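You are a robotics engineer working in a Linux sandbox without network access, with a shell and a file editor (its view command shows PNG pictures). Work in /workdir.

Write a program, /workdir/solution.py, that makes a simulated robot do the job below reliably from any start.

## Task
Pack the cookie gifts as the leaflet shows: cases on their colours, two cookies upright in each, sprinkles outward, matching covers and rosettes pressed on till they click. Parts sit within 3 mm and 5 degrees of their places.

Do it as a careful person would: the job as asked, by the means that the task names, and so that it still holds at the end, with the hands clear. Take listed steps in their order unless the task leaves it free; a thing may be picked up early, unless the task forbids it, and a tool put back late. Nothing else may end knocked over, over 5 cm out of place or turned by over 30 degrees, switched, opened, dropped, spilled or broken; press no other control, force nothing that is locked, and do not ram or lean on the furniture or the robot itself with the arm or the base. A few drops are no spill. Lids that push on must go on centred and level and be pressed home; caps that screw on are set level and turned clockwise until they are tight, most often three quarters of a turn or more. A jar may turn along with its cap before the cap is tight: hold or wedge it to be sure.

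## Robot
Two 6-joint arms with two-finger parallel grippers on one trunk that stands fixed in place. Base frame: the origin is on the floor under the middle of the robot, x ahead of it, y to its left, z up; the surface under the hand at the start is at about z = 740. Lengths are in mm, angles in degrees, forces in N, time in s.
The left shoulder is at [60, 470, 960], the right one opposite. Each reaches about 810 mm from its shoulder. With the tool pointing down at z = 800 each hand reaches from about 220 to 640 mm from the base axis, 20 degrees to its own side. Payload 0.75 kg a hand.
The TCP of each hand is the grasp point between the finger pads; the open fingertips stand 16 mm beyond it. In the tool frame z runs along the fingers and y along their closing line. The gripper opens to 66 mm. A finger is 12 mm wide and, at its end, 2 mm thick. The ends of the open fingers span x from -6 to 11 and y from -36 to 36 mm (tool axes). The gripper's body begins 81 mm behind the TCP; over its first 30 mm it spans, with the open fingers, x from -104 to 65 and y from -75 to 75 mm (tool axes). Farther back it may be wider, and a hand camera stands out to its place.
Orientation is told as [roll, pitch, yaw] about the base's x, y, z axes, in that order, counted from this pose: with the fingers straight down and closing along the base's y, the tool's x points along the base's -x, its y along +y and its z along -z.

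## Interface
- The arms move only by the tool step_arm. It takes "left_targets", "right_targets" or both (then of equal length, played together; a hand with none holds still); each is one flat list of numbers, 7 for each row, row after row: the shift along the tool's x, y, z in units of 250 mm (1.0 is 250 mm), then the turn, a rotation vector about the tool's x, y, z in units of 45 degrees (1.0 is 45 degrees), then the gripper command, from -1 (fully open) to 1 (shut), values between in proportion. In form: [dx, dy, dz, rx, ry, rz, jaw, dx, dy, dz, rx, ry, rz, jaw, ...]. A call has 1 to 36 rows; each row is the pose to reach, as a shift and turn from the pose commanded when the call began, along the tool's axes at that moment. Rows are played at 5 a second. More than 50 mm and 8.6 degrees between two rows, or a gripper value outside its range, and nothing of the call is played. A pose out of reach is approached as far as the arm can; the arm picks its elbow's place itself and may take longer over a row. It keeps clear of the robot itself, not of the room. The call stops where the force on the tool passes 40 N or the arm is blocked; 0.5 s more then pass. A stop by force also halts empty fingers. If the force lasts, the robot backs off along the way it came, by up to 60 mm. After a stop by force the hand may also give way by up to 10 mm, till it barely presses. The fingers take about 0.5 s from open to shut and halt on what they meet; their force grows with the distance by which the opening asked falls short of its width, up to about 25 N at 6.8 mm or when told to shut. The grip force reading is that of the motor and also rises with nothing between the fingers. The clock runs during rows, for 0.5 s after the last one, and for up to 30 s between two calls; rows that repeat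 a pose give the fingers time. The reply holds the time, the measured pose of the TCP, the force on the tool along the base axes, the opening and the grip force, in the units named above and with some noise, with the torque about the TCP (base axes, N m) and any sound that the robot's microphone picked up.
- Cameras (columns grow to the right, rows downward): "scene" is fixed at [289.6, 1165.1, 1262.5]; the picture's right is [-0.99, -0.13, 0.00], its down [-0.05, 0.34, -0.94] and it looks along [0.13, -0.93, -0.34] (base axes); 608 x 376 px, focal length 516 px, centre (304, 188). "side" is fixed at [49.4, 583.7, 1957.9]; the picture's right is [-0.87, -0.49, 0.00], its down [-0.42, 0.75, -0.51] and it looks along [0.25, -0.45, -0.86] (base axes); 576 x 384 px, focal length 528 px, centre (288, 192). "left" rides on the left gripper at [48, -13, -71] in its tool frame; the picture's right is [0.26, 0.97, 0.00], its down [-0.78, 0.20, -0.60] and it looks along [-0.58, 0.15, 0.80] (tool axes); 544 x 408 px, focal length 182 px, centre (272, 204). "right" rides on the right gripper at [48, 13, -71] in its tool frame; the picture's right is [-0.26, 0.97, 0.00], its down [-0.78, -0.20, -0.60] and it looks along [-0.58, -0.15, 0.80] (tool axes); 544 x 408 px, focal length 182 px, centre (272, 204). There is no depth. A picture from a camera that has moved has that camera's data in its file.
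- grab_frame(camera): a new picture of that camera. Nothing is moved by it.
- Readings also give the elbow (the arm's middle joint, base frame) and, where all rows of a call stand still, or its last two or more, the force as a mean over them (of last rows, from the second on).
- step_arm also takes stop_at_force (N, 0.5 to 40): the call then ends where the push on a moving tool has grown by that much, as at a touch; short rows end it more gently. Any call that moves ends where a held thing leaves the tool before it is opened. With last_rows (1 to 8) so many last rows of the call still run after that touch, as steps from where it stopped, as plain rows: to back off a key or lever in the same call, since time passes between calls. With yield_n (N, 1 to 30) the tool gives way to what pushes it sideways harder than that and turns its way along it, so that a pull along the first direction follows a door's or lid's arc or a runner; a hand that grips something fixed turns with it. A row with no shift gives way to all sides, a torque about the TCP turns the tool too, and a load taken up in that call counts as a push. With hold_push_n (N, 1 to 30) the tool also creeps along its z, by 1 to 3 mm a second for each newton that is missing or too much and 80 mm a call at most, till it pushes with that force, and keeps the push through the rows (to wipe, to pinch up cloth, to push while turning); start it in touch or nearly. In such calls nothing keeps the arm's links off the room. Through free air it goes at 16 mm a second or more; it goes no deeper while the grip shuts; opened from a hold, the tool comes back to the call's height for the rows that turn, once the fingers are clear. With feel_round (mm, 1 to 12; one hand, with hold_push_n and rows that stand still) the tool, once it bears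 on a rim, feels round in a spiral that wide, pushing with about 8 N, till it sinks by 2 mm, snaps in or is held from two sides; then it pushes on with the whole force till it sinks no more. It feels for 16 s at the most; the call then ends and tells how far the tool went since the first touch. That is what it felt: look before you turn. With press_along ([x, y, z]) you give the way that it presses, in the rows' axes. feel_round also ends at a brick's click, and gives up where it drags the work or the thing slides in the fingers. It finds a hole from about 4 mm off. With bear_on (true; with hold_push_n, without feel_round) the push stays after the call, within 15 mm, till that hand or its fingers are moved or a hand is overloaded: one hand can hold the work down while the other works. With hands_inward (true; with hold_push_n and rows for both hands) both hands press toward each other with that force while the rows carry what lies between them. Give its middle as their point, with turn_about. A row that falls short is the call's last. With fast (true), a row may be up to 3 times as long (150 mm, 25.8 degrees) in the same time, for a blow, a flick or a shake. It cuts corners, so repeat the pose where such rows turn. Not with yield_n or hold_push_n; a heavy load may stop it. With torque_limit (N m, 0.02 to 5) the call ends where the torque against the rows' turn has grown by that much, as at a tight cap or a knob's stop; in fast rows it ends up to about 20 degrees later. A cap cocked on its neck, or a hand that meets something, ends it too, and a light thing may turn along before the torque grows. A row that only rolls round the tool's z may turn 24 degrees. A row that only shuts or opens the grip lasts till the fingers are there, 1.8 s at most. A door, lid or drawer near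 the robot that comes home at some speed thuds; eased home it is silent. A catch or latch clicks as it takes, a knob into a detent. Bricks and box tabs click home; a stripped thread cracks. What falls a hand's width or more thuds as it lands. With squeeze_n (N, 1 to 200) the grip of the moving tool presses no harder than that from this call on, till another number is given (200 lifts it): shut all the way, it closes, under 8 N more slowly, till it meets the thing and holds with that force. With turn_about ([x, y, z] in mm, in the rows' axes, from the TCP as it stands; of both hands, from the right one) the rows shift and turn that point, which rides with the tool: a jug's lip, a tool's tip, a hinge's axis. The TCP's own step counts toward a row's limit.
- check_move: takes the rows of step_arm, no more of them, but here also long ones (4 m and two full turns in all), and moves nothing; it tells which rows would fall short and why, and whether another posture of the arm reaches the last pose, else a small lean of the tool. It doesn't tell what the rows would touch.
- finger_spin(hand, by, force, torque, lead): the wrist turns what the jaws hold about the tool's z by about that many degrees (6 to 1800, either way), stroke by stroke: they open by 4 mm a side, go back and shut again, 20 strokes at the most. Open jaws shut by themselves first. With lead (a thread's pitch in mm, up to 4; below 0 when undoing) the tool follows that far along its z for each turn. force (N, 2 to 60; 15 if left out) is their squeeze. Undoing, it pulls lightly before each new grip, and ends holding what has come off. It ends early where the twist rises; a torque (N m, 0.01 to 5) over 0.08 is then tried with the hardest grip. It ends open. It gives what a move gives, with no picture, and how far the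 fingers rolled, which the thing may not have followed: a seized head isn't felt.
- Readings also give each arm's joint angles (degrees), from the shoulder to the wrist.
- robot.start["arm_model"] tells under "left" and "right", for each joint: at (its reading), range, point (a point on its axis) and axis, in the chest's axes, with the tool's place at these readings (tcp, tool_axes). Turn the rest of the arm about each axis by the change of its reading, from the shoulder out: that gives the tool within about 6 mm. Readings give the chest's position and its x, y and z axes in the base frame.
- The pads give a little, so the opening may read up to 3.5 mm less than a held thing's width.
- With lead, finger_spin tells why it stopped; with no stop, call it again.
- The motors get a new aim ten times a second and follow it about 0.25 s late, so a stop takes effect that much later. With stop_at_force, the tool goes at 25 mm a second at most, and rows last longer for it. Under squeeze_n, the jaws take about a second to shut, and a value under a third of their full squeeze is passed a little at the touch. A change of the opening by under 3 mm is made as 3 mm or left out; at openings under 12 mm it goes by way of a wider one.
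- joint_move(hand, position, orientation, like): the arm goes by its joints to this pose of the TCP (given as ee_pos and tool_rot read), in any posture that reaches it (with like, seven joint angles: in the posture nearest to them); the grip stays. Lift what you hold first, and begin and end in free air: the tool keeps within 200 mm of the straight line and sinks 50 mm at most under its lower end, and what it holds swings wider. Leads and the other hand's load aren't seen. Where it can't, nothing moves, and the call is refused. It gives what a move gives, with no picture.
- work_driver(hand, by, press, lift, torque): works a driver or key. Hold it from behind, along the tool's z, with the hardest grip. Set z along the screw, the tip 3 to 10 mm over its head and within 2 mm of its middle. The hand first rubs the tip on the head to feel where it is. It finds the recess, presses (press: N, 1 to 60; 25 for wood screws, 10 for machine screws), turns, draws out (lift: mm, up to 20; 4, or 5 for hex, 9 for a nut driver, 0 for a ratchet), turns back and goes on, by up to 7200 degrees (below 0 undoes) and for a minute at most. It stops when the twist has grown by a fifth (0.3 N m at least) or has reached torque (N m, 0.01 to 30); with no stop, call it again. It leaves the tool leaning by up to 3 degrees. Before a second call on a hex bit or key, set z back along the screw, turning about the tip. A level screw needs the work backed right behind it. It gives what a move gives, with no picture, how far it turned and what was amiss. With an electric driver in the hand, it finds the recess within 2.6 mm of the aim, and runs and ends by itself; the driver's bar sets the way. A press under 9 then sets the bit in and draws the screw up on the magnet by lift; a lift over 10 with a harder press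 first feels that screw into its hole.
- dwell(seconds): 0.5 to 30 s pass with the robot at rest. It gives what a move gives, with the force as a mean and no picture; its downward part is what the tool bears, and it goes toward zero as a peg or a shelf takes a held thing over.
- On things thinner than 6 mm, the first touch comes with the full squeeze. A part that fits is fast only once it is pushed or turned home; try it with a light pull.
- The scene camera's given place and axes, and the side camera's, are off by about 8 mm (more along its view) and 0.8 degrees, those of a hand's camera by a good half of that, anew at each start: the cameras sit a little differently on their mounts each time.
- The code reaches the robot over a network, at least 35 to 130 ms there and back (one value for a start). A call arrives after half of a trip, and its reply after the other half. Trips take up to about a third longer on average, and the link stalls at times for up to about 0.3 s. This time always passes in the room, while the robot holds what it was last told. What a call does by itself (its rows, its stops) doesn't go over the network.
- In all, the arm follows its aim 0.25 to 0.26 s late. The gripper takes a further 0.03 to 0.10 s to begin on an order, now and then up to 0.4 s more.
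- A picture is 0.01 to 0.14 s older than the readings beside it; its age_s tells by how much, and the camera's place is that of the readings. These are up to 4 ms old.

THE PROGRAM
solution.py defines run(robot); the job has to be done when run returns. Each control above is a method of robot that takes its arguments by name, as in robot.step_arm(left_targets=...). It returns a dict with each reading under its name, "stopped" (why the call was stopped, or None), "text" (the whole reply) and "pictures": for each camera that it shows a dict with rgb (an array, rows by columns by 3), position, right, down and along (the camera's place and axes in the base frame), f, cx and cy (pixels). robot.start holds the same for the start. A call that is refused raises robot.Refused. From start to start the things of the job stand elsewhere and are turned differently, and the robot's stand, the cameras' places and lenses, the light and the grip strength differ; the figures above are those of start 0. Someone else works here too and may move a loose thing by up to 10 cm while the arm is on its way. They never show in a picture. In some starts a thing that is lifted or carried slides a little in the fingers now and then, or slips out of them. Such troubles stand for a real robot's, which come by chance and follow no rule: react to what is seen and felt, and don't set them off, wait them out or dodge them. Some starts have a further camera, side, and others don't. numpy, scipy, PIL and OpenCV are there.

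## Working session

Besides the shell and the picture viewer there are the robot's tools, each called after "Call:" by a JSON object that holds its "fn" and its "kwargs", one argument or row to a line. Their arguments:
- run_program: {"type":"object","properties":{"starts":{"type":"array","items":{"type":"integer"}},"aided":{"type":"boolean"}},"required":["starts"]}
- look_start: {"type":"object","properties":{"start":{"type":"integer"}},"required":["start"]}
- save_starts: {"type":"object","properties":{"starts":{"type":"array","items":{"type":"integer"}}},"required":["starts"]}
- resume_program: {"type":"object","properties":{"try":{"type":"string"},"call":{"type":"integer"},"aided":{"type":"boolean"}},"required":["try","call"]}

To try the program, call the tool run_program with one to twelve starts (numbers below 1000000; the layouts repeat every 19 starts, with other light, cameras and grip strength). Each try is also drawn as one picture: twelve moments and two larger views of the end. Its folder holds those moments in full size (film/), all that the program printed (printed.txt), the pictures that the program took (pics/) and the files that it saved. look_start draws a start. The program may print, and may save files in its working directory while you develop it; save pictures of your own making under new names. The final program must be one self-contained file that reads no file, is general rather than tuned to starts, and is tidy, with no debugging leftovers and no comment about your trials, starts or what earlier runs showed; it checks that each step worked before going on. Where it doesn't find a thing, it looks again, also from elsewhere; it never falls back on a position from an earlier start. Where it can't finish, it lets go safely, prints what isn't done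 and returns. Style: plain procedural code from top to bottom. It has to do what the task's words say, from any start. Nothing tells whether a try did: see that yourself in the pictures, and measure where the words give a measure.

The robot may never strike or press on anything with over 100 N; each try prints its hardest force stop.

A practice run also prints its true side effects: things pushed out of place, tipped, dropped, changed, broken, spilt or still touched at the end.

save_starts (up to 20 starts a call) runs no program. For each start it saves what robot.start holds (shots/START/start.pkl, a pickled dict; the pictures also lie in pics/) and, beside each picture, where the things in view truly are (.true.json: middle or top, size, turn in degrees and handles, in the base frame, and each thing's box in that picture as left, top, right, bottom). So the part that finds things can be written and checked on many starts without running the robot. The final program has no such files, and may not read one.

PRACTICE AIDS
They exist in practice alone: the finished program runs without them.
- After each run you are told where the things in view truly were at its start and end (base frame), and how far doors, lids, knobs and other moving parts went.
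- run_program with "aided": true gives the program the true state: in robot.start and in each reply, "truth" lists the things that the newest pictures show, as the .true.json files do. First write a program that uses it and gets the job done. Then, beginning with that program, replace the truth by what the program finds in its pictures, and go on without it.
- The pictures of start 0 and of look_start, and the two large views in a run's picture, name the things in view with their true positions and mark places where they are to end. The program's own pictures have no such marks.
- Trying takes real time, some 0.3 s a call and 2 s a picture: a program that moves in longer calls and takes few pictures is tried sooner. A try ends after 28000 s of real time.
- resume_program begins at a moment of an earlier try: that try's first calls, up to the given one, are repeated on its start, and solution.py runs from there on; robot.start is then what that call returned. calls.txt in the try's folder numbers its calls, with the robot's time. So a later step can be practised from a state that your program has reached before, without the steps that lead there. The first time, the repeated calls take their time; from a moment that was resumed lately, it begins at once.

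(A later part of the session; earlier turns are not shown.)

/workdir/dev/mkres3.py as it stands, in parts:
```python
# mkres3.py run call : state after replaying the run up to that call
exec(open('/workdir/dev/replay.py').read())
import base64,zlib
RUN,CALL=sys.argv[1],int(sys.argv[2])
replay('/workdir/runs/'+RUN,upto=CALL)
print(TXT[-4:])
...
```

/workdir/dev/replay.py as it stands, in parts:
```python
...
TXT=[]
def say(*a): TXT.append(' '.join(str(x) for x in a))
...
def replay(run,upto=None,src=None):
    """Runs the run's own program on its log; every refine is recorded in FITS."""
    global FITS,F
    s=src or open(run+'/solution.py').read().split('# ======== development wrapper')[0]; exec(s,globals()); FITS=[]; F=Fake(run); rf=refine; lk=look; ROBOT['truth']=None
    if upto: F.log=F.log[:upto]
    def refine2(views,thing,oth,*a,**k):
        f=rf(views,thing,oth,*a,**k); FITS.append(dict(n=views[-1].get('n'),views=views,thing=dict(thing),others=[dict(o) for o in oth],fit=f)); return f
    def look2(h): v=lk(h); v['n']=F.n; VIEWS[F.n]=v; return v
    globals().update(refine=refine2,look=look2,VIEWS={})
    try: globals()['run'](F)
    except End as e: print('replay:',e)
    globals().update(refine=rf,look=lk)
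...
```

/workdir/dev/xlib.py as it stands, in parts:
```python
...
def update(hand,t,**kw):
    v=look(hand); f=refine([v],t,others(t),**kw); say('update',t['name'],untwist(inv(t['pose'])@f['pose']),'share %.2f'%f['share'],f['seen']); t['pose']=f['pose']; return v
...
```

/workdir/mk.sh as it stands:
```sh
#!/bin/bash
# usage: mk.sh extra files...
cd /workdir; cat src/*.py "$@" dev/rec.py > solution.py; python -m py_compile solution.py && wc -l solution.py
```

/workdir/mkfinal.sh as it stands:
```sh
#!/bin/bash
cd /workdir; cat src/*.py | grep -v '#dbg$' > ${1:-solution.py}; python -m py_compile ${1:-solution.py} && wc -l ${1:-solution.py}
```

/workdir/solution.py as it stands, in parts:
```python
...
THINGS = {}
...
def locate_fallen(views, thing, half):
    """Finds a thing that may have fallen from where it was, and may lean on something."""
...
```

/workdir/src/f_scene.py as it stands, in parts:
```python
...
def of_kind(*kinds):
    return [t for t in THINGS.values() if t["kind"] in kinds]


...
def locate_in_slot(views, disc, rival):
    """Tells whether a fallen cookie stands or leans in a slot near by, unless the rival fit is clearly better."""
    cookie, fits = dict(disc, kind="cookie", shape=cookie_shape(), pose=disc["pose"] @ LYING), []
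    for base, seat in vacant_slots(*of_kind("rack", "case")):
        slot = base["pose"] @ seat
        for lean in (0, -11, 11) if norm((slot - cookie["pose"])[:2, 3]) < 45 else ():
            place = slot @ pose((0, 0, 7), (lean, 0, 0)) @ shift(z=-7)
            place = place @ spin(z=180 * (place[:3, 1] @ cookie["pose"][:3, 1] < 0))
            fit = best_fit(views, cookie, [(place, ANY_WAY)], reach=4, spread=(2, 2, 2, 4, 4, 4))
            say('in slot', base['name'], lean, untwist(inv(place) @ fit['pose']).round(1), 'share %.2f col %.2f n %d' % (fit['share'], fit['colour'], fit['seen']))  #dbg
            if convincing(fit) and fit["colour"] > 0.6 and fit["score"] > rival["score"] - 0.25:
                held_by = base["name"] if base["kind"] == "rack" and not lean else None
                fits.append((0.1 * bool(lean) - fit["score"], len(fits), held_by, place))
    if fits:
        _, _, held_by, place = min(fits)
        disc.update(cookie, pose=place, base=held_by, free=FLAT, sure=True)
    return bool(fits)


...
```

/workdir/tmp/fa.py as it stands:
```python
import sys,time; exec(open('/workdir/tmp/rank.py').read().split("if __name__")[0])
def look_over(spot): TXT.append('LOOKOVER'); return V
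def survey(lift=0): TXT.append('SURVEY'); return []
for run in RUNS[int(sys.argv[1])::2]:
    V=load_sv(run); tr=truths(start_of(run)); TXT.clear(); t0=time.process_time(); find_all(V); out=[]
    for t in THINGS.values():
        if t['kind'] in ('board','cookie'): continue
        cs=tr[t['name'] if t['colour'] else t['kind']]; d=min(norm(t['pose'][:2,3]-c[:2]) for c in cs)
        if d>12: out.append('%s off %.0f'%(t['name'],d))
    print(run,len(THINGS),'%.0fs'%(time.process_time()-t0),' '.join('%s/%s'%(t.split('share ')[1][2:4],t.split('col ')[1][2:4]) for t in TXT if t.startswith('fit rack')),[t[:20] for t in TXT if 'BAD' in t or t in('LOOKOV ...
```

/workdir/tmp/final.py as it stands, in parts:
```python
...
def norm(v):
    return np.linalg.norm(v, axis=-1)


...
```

```bash
cd /workdir && cat > tmp/ins.py <<'EOF'
exec(open('/workdir/dev/replay.py').read())
HOOK='''
_lis=locate_in_slot
def locate_in_slot(views,disc):
    import copy
    keep={k:dict(t) for k,t in THINGS.items()}; k0=len(TXT)
    locate_fallen(views,disc,120); msg=[t for t in TXT[k0:] if t.startswith('fallen')]
    for k,t in keep.items(): THINGS[k].clear(); THINGS[k].update(t)
    k0=len(TXT); r=_lis(views,disc)
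    sc=[float(t.split()[-5])+float(t.split()[-3]) for t in TXT[k0:] if t.startswith('in slot')]
    _print('   ',F.n,r,'slot %.2f'%max(sc,default=0),msg,disc['pose'][:3,3].round(),flush=True)
    return r
_print=print
def print(*a,**k): pass
'''
import builtins
for run in sys.argv[1:]:
    builtins.print(run,flush=True); globals().pop('print',None)
    s=open(f'/workdir/runs/{run}/solution.py').read().split('# ======== development wrapper')[0]
    last=max(int(l[1:l.index(']')]) for l in open(f'/workdir/runs/{run}/say.txt') if 'in slot' in l)
    globals()['reshape']=lambda t: t.update(shape=globals()[t['kind']+'_shape'](*([t['colour']] if t['colour'] else [])))
    try: replay('/workdir/runs/'+run,upto=last+1,src=s+HOOK)
    except Exception as e: builtins.print('ERR',repr(e)[:100])
EOF
L=$(for f in runs/03*/say.txt; do awk '/in slot/{s=$(NF-4)+$(NF-2); if($(NF-2)>0.6 && $(NF-4)>0.42 && s>1.05) print FILENAME}' $f; done | uniq | cut -d/ -f2); echo $L; set -- $L; n=$(( $# / 2 )); (OMP_NUM_THREADS=1 timeout 560 python tmp/ins.py ${@:1:$n} > tmp/r0.txt 2>&1 & OMP_NUM_THREADS=1 timeout 560 python tmp/ins.py ${@:$((n+1))} > tmp/r1.txt 2>&1; wait); cat tmp/r0.txt tmp/r1.txt
```

```text
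030_start25 030_start5 030_start6 032_start29 033_start0 033_start29 033_start6 034_start25 034_start29 034_start6 035_start61
030_start25
    257 False slot 0.00 ['fallen flat 1.48 any 1.19 tilt 89 [372.   2. 795.]'] [474.  47. 774.]
    266 False slot 0.00 ['fallen flat 1.49 any 1.05 tilt 105 [471.  73. 767.]'] [490.  59. 747.]
    297 False slot 0.00 ['fallen flat 1.47 any 1.19 tilt 76 [485. 170. 795.]'] [481.  54. 746.]
    341 True slot 1.27 ['fallen flat 1.21 any 1.21 tilt 96 [380.  -8. 793.]'] [373.  -8. 762.]
030_start5
    192 False slot 0.00 ['fallen flat 1.60 any 1.02 tilt 88 [451.  39. 776.]'] [485.  28. 774.]
    201 False slot 0.00 ['fallen flat 1.63 any 1.14 tilt 98 [452.  26. 767.]'] [467.  17. 748.]
    246 False slot 0.00 ['fallen flat 1.68 any 1.11 tilt 93 [471.  31. 767.]'] [452.  21. 773.]
    255 False slot 0.00 ['fallen flat 1.68 any 1.10 tilt 108 [473.  32. 768.]'] [458.  22. 747.]
    301 True slot 1.44 ['fallen flat 1.35 any 1.46 tilt 90 [361.   1. 792.]'] [359.   2. 764.]
030_start6
ERR KeyError('left')
032_start29
    255 False slot 0.00 ['fallen flat 1.43 any 1.27 tilt 97 [ 501. -199.  796.]'] [468. -78. 777.]
    264 False slot 0.00 ['fallen flat 1.33 any 1.12 tilt 86 [488. -93. 765.]'] [491. -95. 748.]
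    278 False slot 0.00 ['fallen flat 1.31 any 1.09 tilt 92 [499. -99. 765.]'] [492. -94. 748.]
    307 True slot 1.60 ['fallen flat 1.13 any 1.30 tilt 89 [ 458. -234.  794.]'] [ 463. -237.  756.]
033_start0
    202 False slot 0.00 ['fallen flat 1.44 any 1.28 tilt 95 [ 454. -223.  792.]'] [554. -99. 777.]
    211 False slot 0.00 ['fallen flat 1.43 any 1.36 tilt 94 [ 467. -251.  792.]'] [ 544. -127.  748.]
    316 False slot 0.85 ['fallen flat 0.89 any 1.75 tilt 4 [359.  -3. 787.]'] [371.  -3. 793.]
    325 False slot 0.73 ['fallen flat 1.76 any 1.80 tilt 11 [361.  -4. 785.]'] [359.  -3. 787.]
    365 False slot 0.00 ['fallen flat 1.76 any 0.00 tilt 0 [457. -48. 748.]'] [457. -48. 748.]
    524 False slot 0.00 ['fallen flat 1.78 any 1.12 tilt 85 [468. -53. 763.]'] [457. -50. 748.]
    548 False slot 0.00 ['fallen flat 1.73 any 1.07 tilt 87 [465. -57. 771.]'] [456. -47. 748.]
    557 False slot 0.00 ['fallen flat 1.73 any 1.10 tilt 108 [441. -53. 766.]'] [453. -54. 748.]
    621 True slot 1.46 ['fallen flat 1.16 any 1.26 tilt 63 [352. 105. 783.]'] [364.  -6. 766.]
033_start29
    201 False slot 0.00 ['fallen flat 1.40 any 1.08 tilt 92 [480. -91. 766.]'] [468. -77. 777.]
    210 False slot 0.00 ['fallen flat 1.38 any 1.09 tilt 98 [483. -90. 771.]'] [491. -93. 748.]
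    237 False slot 0.00 ['fallen flat 1.44 any 1.13 tilt 82 [447. -22. 767.]'] [462. -25. 761.]
    275 True slot 1.47 ['fallen flat 1.01 any 1.06 tilt 97 [366.   3. 789.]'] [366.   4. 766.]
    323 True slot 1.59 ['fallen flat 1.49 any 1.12 tilt 90 [456. 229. 807.]'] [461. 223. 753.]
033_start6
    191 False slot 0.00 ['fallen flat 1.32 any 1.40 tilt 10 [435.  91. 744.]'] [452.  67. 777.]
    200 False slot 0.00 ['fallen flat 1.29 any 1.41 tilt 14 [436.  90. 742.]'] [435.  91. 744.]
    255 True slot 1.54 ['fallen flat 1.73 any 1.23 tilt 90 [378.  -6. 791.]'] [373.  -5. 762.]
034_start25
    204 False slot 0.00 ['fallen flat 1.34 any 1.10 tilt 86 [386. -90. 787.]'] [450.  26. 777.]
    213 False slot 0.00 ['fallen flat 1.44 any 1.54 tilt 12 [428.  13. 750.]'] [430.  14. 748.]
    243 False slot 0.00 ['fallen flat 1.31 any 1.10 tilt 56 [455. 218. 789.]'] [345. 213. 748.]
    300 True slot 1.38 ['fallen flat 0.93 any 1.16 tilt 65 [368.  -8. 786.]'] [374.  -4. 762.]
034_start29
    189 False slot 0.00 ['fallen flat 1.41 any 1.15 tilt 90 [ 495. -196.  803.]'] [468. -77. 777.]
    198 False slot 0.00 ['fallen flat 1.50 any 0.98 tilt 94 [479. -96. 776.]'] [492. -94. 748.]
    267 True slot 1.34 ['fallen flat 1.13 any 1.24 tilt 84 [373.  -1. 793.]'] [367.   4. 766.]
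    328 True slot 1.53 ['fallen flat 0.84 any 1.25 tilt 87 [380. 107. 797.]'] [460. 224. 753.]
034_start6
    216 False slot 0.00 ['fallen flat 1.34 any 1.25 tilt 74 [484. 170. 798.]'] [452.  68. 777.]
    225 False slot 0.00 ['fallen flat 1.28 any 1.23 tilt 35 [513. 206. 783.]'] [435.  92. 748.]
    282 True slot 1.49 ['fallen flat 0.54 any 1.34 tilt 78 [361.  -0. 791.]'] [370.   4. 764.]
035_start61
    228 True slot 1.54 ['fallen flat 0.63 any 1.28 tilt 54 [507. 311. 789.]'] [457. 315. 753.]
```

```bash
cd /workdir && sed -i 's/rival\["score"\] - 0.25/rival["score"] - 0.35/' src/f_scene.py && cat >> tmp/fa.py <<'EOF'
EOF
python - <<'EOF'
s=open('/workdir/tmp/fa.py').read()
s=s.replace("    print(run,len(THINGS)","    P=[t['pose'][:3,3] for t in of_kind('rosette')]\n    if min([norm(a-b) for a,b in itertools.combinations(P,2)],default=99)<25: out.append('TWICE')\n    print(run,len(THINGS)")
open('/workdir/tmp/fa.py','w').write(s)
EOF
(OMP_NUM_THREADS=1 python tmp/fa.py 0 > tmp/r0.txt &  OMP_NUM_THREADS=1 python tmp/fa.py 1 > tmp/r1.txt; wait) ; cat tmp/r0.txt tmp/r1.txt | sort | grep -v " 19 .*\[\] \[\]" | cut -c1-200; cat tmp/r0.txt tmp/r1.txt | wc -l
```

```text
Still running in the background as job /tmp/bash_jobs.1000/72a685f17977 (pid 14187).
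```

```bash
cd /workdir && for s in 110 111 112 113 114 115 116 117 118 119; do echo "== $s: $(grep -cE 'STRAIGHTEN' runs/045_start$s/say.txt) straighten, $(grep -c 'NOT HOME' runs/045_start$s/say.txt) not home, $(grep -c BAD runs/045_start$s/say.txt) bad, $(grep -c SHORT runs/045_start$s/say.txt) short; touch ends: $(awk '/touch/{l=$3; t=1; next} t{printf "%.1f ", l-3; t=0}' runs/045_start$s/say.txt) | leans max $(grep leans runs/045_start$s/say.txt | awk '{if($5>a)a=$5; if($6>b)b=$6}END{print a,b}')"; done; awk -F'[][]' '$2>=120 && $2<=200' runs/045_start117/say.txt | cut -c1-130 | head -50
```

```text
== 110: 0 straighten, 0 not home, 5 bad, 0 short; touch ends: 0.3 0.2 -1.0 0.0 -1.5 -2.9  | leans max 0.55 0.58
== 111: 0 straighten, 0 not home, 1 bad, 0 short; touch ends: -1.2 -1.2 -1.1 0.5 2.2 -0.9  | leans max 0.68 0.60
== 112: 0 straighten, 0 not home, 3 bad, 0 short; touch ends: -0.4 -0.9 -1.1 0.5 2.1 -0.5  | leans max 0.38 0.80
== 113: 0 straighten, 0 not home, 0 bad, 0 short; touch ends: 0.3 0.3 0.0 -0.5 0.2 -1.2  | leans max 0.64 0.50
== 114: 0 straighten, 0 not home, 0 bad, 0 short; touch ends: 0.4 -1.4 2.1 -0.2 0.2 0.2  | leans max 0.79 0.53
== 115: 0 straighten, 0 not home, 2 bad, 0 short; touch ends: -0.6 -1.1 0.3 7.0 0.3 -0.9  | leans max 0.61 0.52
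== 116: 0 straighten, 0 not home, 5 bad, 0 short; touch ends: -0.3 -0.1 -0.3 0.0 0.3 1.2  | leans max 0.79 0.54
== 117: 0 straighten, 3 not home, 6 bad, 0 short; touch ends: 3.1 -0.5 -1.0 7.5 3.1 -2.3  | leans max 0.70 0.49
== 118: 0 straighten, 1 not home, 21 bad, 0 short; touch ends: 0.0 -0.6 2.0 -0.6 6.6 0.9 8.0  | leans max 0.52 0.52
== 119: 0 straighten, 0 not home, 2 bad, 0 short; touch ends: -1.2 0.4 -0.8 0.8 -1.0 -0.1  | leans max 0.50 0.59
[120] held [-0.4 -0.1 -0.1  0.   1.5 -0.1] share 0.81 col 0.53 n 175 w 49.6
[120] fit stand [-0.1  0.1 -0.  -0.   0.  -0. ] share 0.52 col 0.93 n 61 
[120]   OFF [1.1 0.4 1.  0.3 1.9 0.2] [1.  0.6 1.  0.3 1.9 0.2]
[123] PLACED pink case [ 0.6  0.8 -1.   0.7 -0.5 -0.1] share 0.97 col 0.81 n 178
[123] fit pink case [ 0.1  0.6 -1.   0.   0.  -0.1] share 0.96 col 0.82 n 178 
[123] ===== 1 case teal
[123] DELIVER teal case left lean 24 cost 27
[127] fit teal case [ 0.1  2.3  9.4 -0.  -0.  -0.2] share 0.58 col 0.62 n 191 
[129] fit teal case [ 2.5 -0.4 -0.1  0.   0.   0.2] share 0.47 col 0.55 n 191 BAD
[129] fit teal case [ 2.5 -0.4 -0.1  0.   0.   0.2] share 0.47 col 0.55 n 191 BAD
[138] fit teal case [ 0.6  0.4 -3.2  0.   0.  -0. ] share 0.56 col 0.67 n 640 
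[146] closed 51.9 11.9
[148] held [ 0.   0.1  1.  -0.  -0.5  0. ] share 0.26 col 0.49 n 191 w 51.9
[149] lookouts 14 [62, 56, 55]
[151] held [ 0.4  0.1  1.1 -0.  -0.8 -0.1] share 0.21 col 0.49 n 191 w 51.9
[151] fit stand [-1.1 -0.3 -0.1  0.   0.  -0.4] share 0.95 col 0.94 n 81 
[156] held [-0.3  0.1  1.2 -0.  -0.6 -0. ] share 0.25 col 0.45 n 191 w 51.9
[156] fit stand [-0.  -0.2 -0.1 -0.   0.  -0. ] share 0.94 col 0.95 n 64 
[156]   OFF [ 0.2  0.3 11.8 -0.   0.   0.2] [ 0.2  0.5 11.8 -0.   0.   0.2]
[156] TROUBLE the teal case sits askew in the fingers 
[158] held [-0.4  0.1  1.2 -0.   0.3 -0. ] share 0.22 col 0.51 n 191 w 51.9
[162] fit teal case [0.9 4.4 1.2 0.  0.  0.2] share 0.96 col 0.78 n 191 
[164] DELIVER teal case right lean 0 cost 4
[168] fit teal case [ 0.8 -0.2 -0.9  0.   0.   0.4] share 1.00 col 0.83 n 204 
[170] fit teal case [-0.   0.3  0.4  0.  -0.   0. ] share 0.97 col 0.78 n 191 
[173] closed 49.6 12.4
[175] held [-0.2 -0.3 -0.6  0.  -0.  -0. ] share 0.94 col 0.68 n 187 w 49.6
[176] lookouts 20 [94, 86, 74]
[178] held [-0.2 -0.2  0.4  0.   0.2 -0. ] share 0.78 col 0.64 n 187 w 49.6
[178] fit stand [ 0.4 -0.5 -0.8  0.   0.   0.4] share 0.90 col 0.97 n 129 
[185] held [ 0.1 -0.2 -0.1  0.  -0.2 -0. ] share 0.83 col 0.59 n 187 w 49.6
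[185] fit stand [-0.3  0.2 -0.   0.   0.   0. ] share 0.69 col 0.94 n 81 
[185]   OFF [-0.2 -0.2 12.6 -0.  -0.5 -0. ] [ 0.1 -0.5 12.7 -0.  -0.5 -0.1]
[187] held [ 0.1 -0.2 -0.1  0.  -0.1 -0. ] share 0.94 col 0.60 n 177 w 49.6
[187] fit stand [-0.   0.2 -0.   0.   0.   0. ] share 0.81 col 0.94 n 89 
[187]   OFF [-0.1 -0.5 -0.  -0.1 -0.6 -0.2] [-0.1 -0.8  0.  -0.1 -0.6 -0.3]
[190] PLACED teal case [-0.7 -0.5  0.5  0.9  0.9 -0.3] share 0.98 col 0.84 n 204
[190] fit teal case [-0.2 -0.8  0.1 -0.   0.  -0.3] share 0.96 col 0.84 n 204 
[190] ===== 2 case red
[190] FETCH red case left cost 69 lean 48 [524.81 -46.73] -91
[194] fit red case [1.4 0.2 2.8 0.  0.  0.3] share 0.84 col 0.68 n 188 
[196] fit red case [-0.2 -0.1 -0.8  0.   0.   0. ] share 0.85 col 0.64 n 186 
[199] closed 49.6 10.2
```

```bash
cd /workdir; cat /tmp/bash_jobs.1000/72a685f17977/rc; cat tmp/r0.txt tmp/r1.txt | sort | grep -v " 19 .*\[\] \[\]" | cut -c1-200; cat tmp/r0.txt tmp/r1.txt | wc -l; grep -B14 -A3 "NOT HOME" runs/045_start117/say.txt | cut -c1-120 | head -70
```

```text
0
026_start6 18 45s 70/94 67/95 ['fit teal cover [ 348', 'LOOKOVER', 'fit teal cover [ 347', 'SURVEY', 'fit teal cover [ 348', 'LOOKOVER', 'fit teal cover [ 347', 'SURVEY', 'fit teal cover [ 348', 'LOOK
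029_start6 18 44s 71/94 69/95 ['fit teal cover [ 348', 'LOOKOVER', 'fit teal cover [ 346', 'SURVEY', 'fit teal cover [ 348', 'LOOKOVER', 'fit teal cover [ 346', 'SURVEY', 'fit teal cover [ 348', 'LOOK
The teal cover is not to be found.
The teal cover is not to be found.
66
[73] closed 49.6 10.7
[75] held [ 1.2 -0.1 -0.6  0.  -0.9  0. ] share 0.83 col 0.56 n 187 w 49.6
[76] lookouts 13 [53, 51, 46]
[78] held [-0.6 -0.1 -3.8  0.   2.3 -0. ] share 0.80 col 0.63 n 189 w 49.6
[78] fit stand [ 0.7 -0.1 -0.5  0.   0.  -0.1] share 0.96 col 0.95 n 72 
[82] held [-0.  -0.2 -0.1  0.   0.1  0. ] share 0.88 col 0.61 n 189 w 49.6
[82] fit stand [-0.2 -0.2  0.  -0.   0.   0.1] share 0.90 col 0.92 n 51 
[82]   OFF [ 0.2 -0.4 12.1  0.1  0.3 -0.1] [ 0.  -0.7 12.1  0.1  0.3 -0.2]
[85] held [ 0.  -0.2 -0.   0.  -0.   0. ] share 0.89 col 0.58 n 189 w 49.6
[85] fit stand [-0.  0.  0.  0. -0.  0.] share 0.81 col 0.91 n 52 
[85]   OFF [-0.3 -0.3 13.1 -0.1  0.1  0. ] [-0.3 -0.3 13.1 -0.1  0.1  0. ]
[87] held [-1.1 -0.2 -0.2  0.   4.9 -0. ] share 0.94 col 0.53 n 186 w 49.6
[87] fit stand [-0.1  0.   0.1  0.  -0.  -0. ] share 0.97 col 0.93 n 59 
[87]   OFF [-0.8 -0.1  3.9 -0.2  4.7  0.1] [-0.9 -0.   3.8 -0.2  4.7  0.1]
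[87] NOT HOME
[90] held [ 0.  -0.1  0.   0.  -0.2 -0. ] share 0.89 col 0.56 n 187 w 49.6
[90] fit stand [ 0.7 -0.3  0.7  0.   0.   0.1] share 0.92 col 0.95 n 74 
[97] held [ 0.  -0.1  0.1  0.  -0.1 -0.1] share 0.84 col 0.50 n 186 w 49.6
[97] fit stand [-0.2 -0.   0.   0.   0.   0. ] share 0.74 col 0.87 n 53 
[97]   OFF [-0.5  0.2 12.3 -0.1  0.1 -0. ] [-0.7  0.1 12.3 -0.1  0.1 -0.1]
[99] held [-2.6 -0.1 -0.6  0.   4.5 -0.1] share 0.66 col 0.44 n 177 w 49.6
[99] fit stand [-0.  -0.1 -0.1  0.  -0.   0. ] share 0.39 col 0.93 n 44 BAD
[99]   OFF [-1.6  0.8  3.4 -0.   4.4  0.1] [-1.6  0.8  3.4 -0.   4.4  0.1]
[99] NOT HOME
[102] held [ 1.  -0.1  0.1  0.   1.3 -0.1] share 0.90 col 0.51 n 186 w 49.6
[102] fit stand [-0.2  0.4 -0.2 -0.  -0.   0.1] share 0.99 col 0.95 n 87 
[109] held [-0.2 -0.1  0.1  0.   0.2 -0.1] share 0.80 col 0.53 n 186 w 49.6
[109] fit stand [-0.1  0.  -0.1 -0.   0.  -0. ] share 0.71 col 0.91 n 49 
[109]   OFF [ 0.4 -0.5 12.7 -0.1  0.2  0. ] [ 0.3 -0.4 12.8 -0.1  0.2  0. ]
[111] held [-0.  -0.1 -0.5 -0.   4.1 -0.1] share 0.78 col 0.50 n 185 w 49.6
[111] fit stand [-0.2  0.  -0.1 -0.  -0.  -0. ] share 0.52 col 0.93 n 56 
[111]   OFF [ 1.6  0.5  2.6 -0.1  4.   0.1] [ 1.4  0.6  2.7 -0.1  4.   0.1]
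[111] NOT HOME
[114] held [-0.7 -0.2  0.1  0.  -0.5 -0.1] share 0.88 col 0.47 n 187 w 49.6
[114] fit stand [ 0.6  0.2  1.1  0.  -0.   0. ] share 0.93 col 0.96 n 91 
[118] held [-0.4 -0.1  0.   0.   0.4 -0.1] share 0.78 col 0.55 n 187 w 49.6
```

```bash
cd /workdir && for f in runs/0{35,42,45}_start*/say.txt; do awk -v f=$(echo $f | cut -d/ -f2) '/=====/{k=$4" "$5} /OFF/{pp=p; p=$0} /NOT HOME/{sub(/.*\] \[/,"",p); sub(/.*\] \[/,"",pp); print f,k,"[" pp, "-> [" p}' $f; done; cat runs/0{35,42,45}_start*/say.txt | grep TROUBLE | sed 's/^\[[0-9]*\] //; s/pink\|teal\|red//; s/[0-9]//; s/ \(snap\|thud\|crash\|click\).*//' | cut -c1-70| sort | uniq -c | sort -rn
```

```text
035_start58 cover teal [-0.3  0.5 13.5  0.   0.2 -0.1] -> [-2.7  1.9  6.7 -0.  -0.  -0.9]
035_start58 cover teal [ 0.5 -0.  11.5 -0.2 -0.1 -0.1] -> [-4.4  0.6  2.8 -0.2  7.9 -0.3]
035_start58 cover teal [-0.1 -0.2 10.6 -0.  -0.   0. ] -> [-3.1  1.6  7.  -0.1  0.1 -0.2]
035_start60 cover pink [-0.4 -0.1 14.2  0.1  0.1  0.1] -> [ 2.9 -1.   0.8  0.4 -7.6 -0.2]
035_start60 cover teal [ 0.1  0.  12.2 -0.1 -0.1 -0.2] -> [ 0.6  0.3 -1.1  0.2 -7.3 -0.5]
035_start60 cover teal [-0.5  0.  12.3  0.6  0.2 -0.2] -> [ 0.7  0.3 -0.1  0.9 -7.5 -0.3]
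035_start60 cover red [ 0.2 -0.  11.6  0.3  0.3  0. ] -> [ 0.5  0.6 -3.3  0.6 -5.4 -0.2]
042_start101 case teal [ 0.  -0.3 11.9  0.  -0.1 -0. ] -> [ 1.7 -0.8  4.8 -0.2 -2.9 -0.3]
045_start117 case pink [-0.3 -0.3 13.1 -0.1  0.1  0. ] -> [-0.9 -0.   3.8 -0.2  4.7  0.1]
045_start117 case pink [-0.7  0.1 12.3 -0.1  0.1 -0.1] -> [-1.6  0.8  3.4 -0.   4.4  0.1]
045_start117 case pink [ 0.3 -0.4 12.8 -0.1  0.2  0. ] -> [ 1.4  0.6  2.7 -0.1  4.   0.1]
045_start118 case teal [-0.3  0.2 13.   0.   0.2 -0.1] -> [-0.9 -0.3  2.2 -0.1 -3.  -0.2]
     98 TROUBLE there is no cookie for the  gift 
     14 TROUBLE there is no cookie for the  gift
     14 TROUBLE the  case has moved 
     13 TROUBLE there is no way to fetch the rosette 
      6 TROUBLE the cookie  has moved 
      4 TROUBLE the rosette  has moved
      4 TROUBLE stopped in row  (right hand): the held thing left the tool; th
      3 TROUBLE the fingers missed the  cover
      3 TROUBLE the  cover does not
      2 TROUBLE the rosette  sits askew in the fingers 
      2 TROUBLE the fingers missed the cookie  
      2 TROUBLE the cookie  is not to be found
      2 TROUBLE stopped in row  (left hand): the held thing left the tool; the
      1 TROUBLE the cookie  is no longer in the fingers 
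      1 TROUBLE the cookie  has moved
      1 TROUBLE the  cover sits askew in the fingers 
      1 TROUBLE the  case sits askew in the fingers 
      1 TROUBLE the  case does not sit right 
      1 TROUBLE a pose is out of reach 
```

```bash
cd /workdir && ./mkfinal.sh tmp/final.py; awk 'length>120' tmp/final.py; ./mk.sh; rm -rf src_v046; cp -r src src_v046
```

```text
2166 tmp/final.py
2240 solution.py
```

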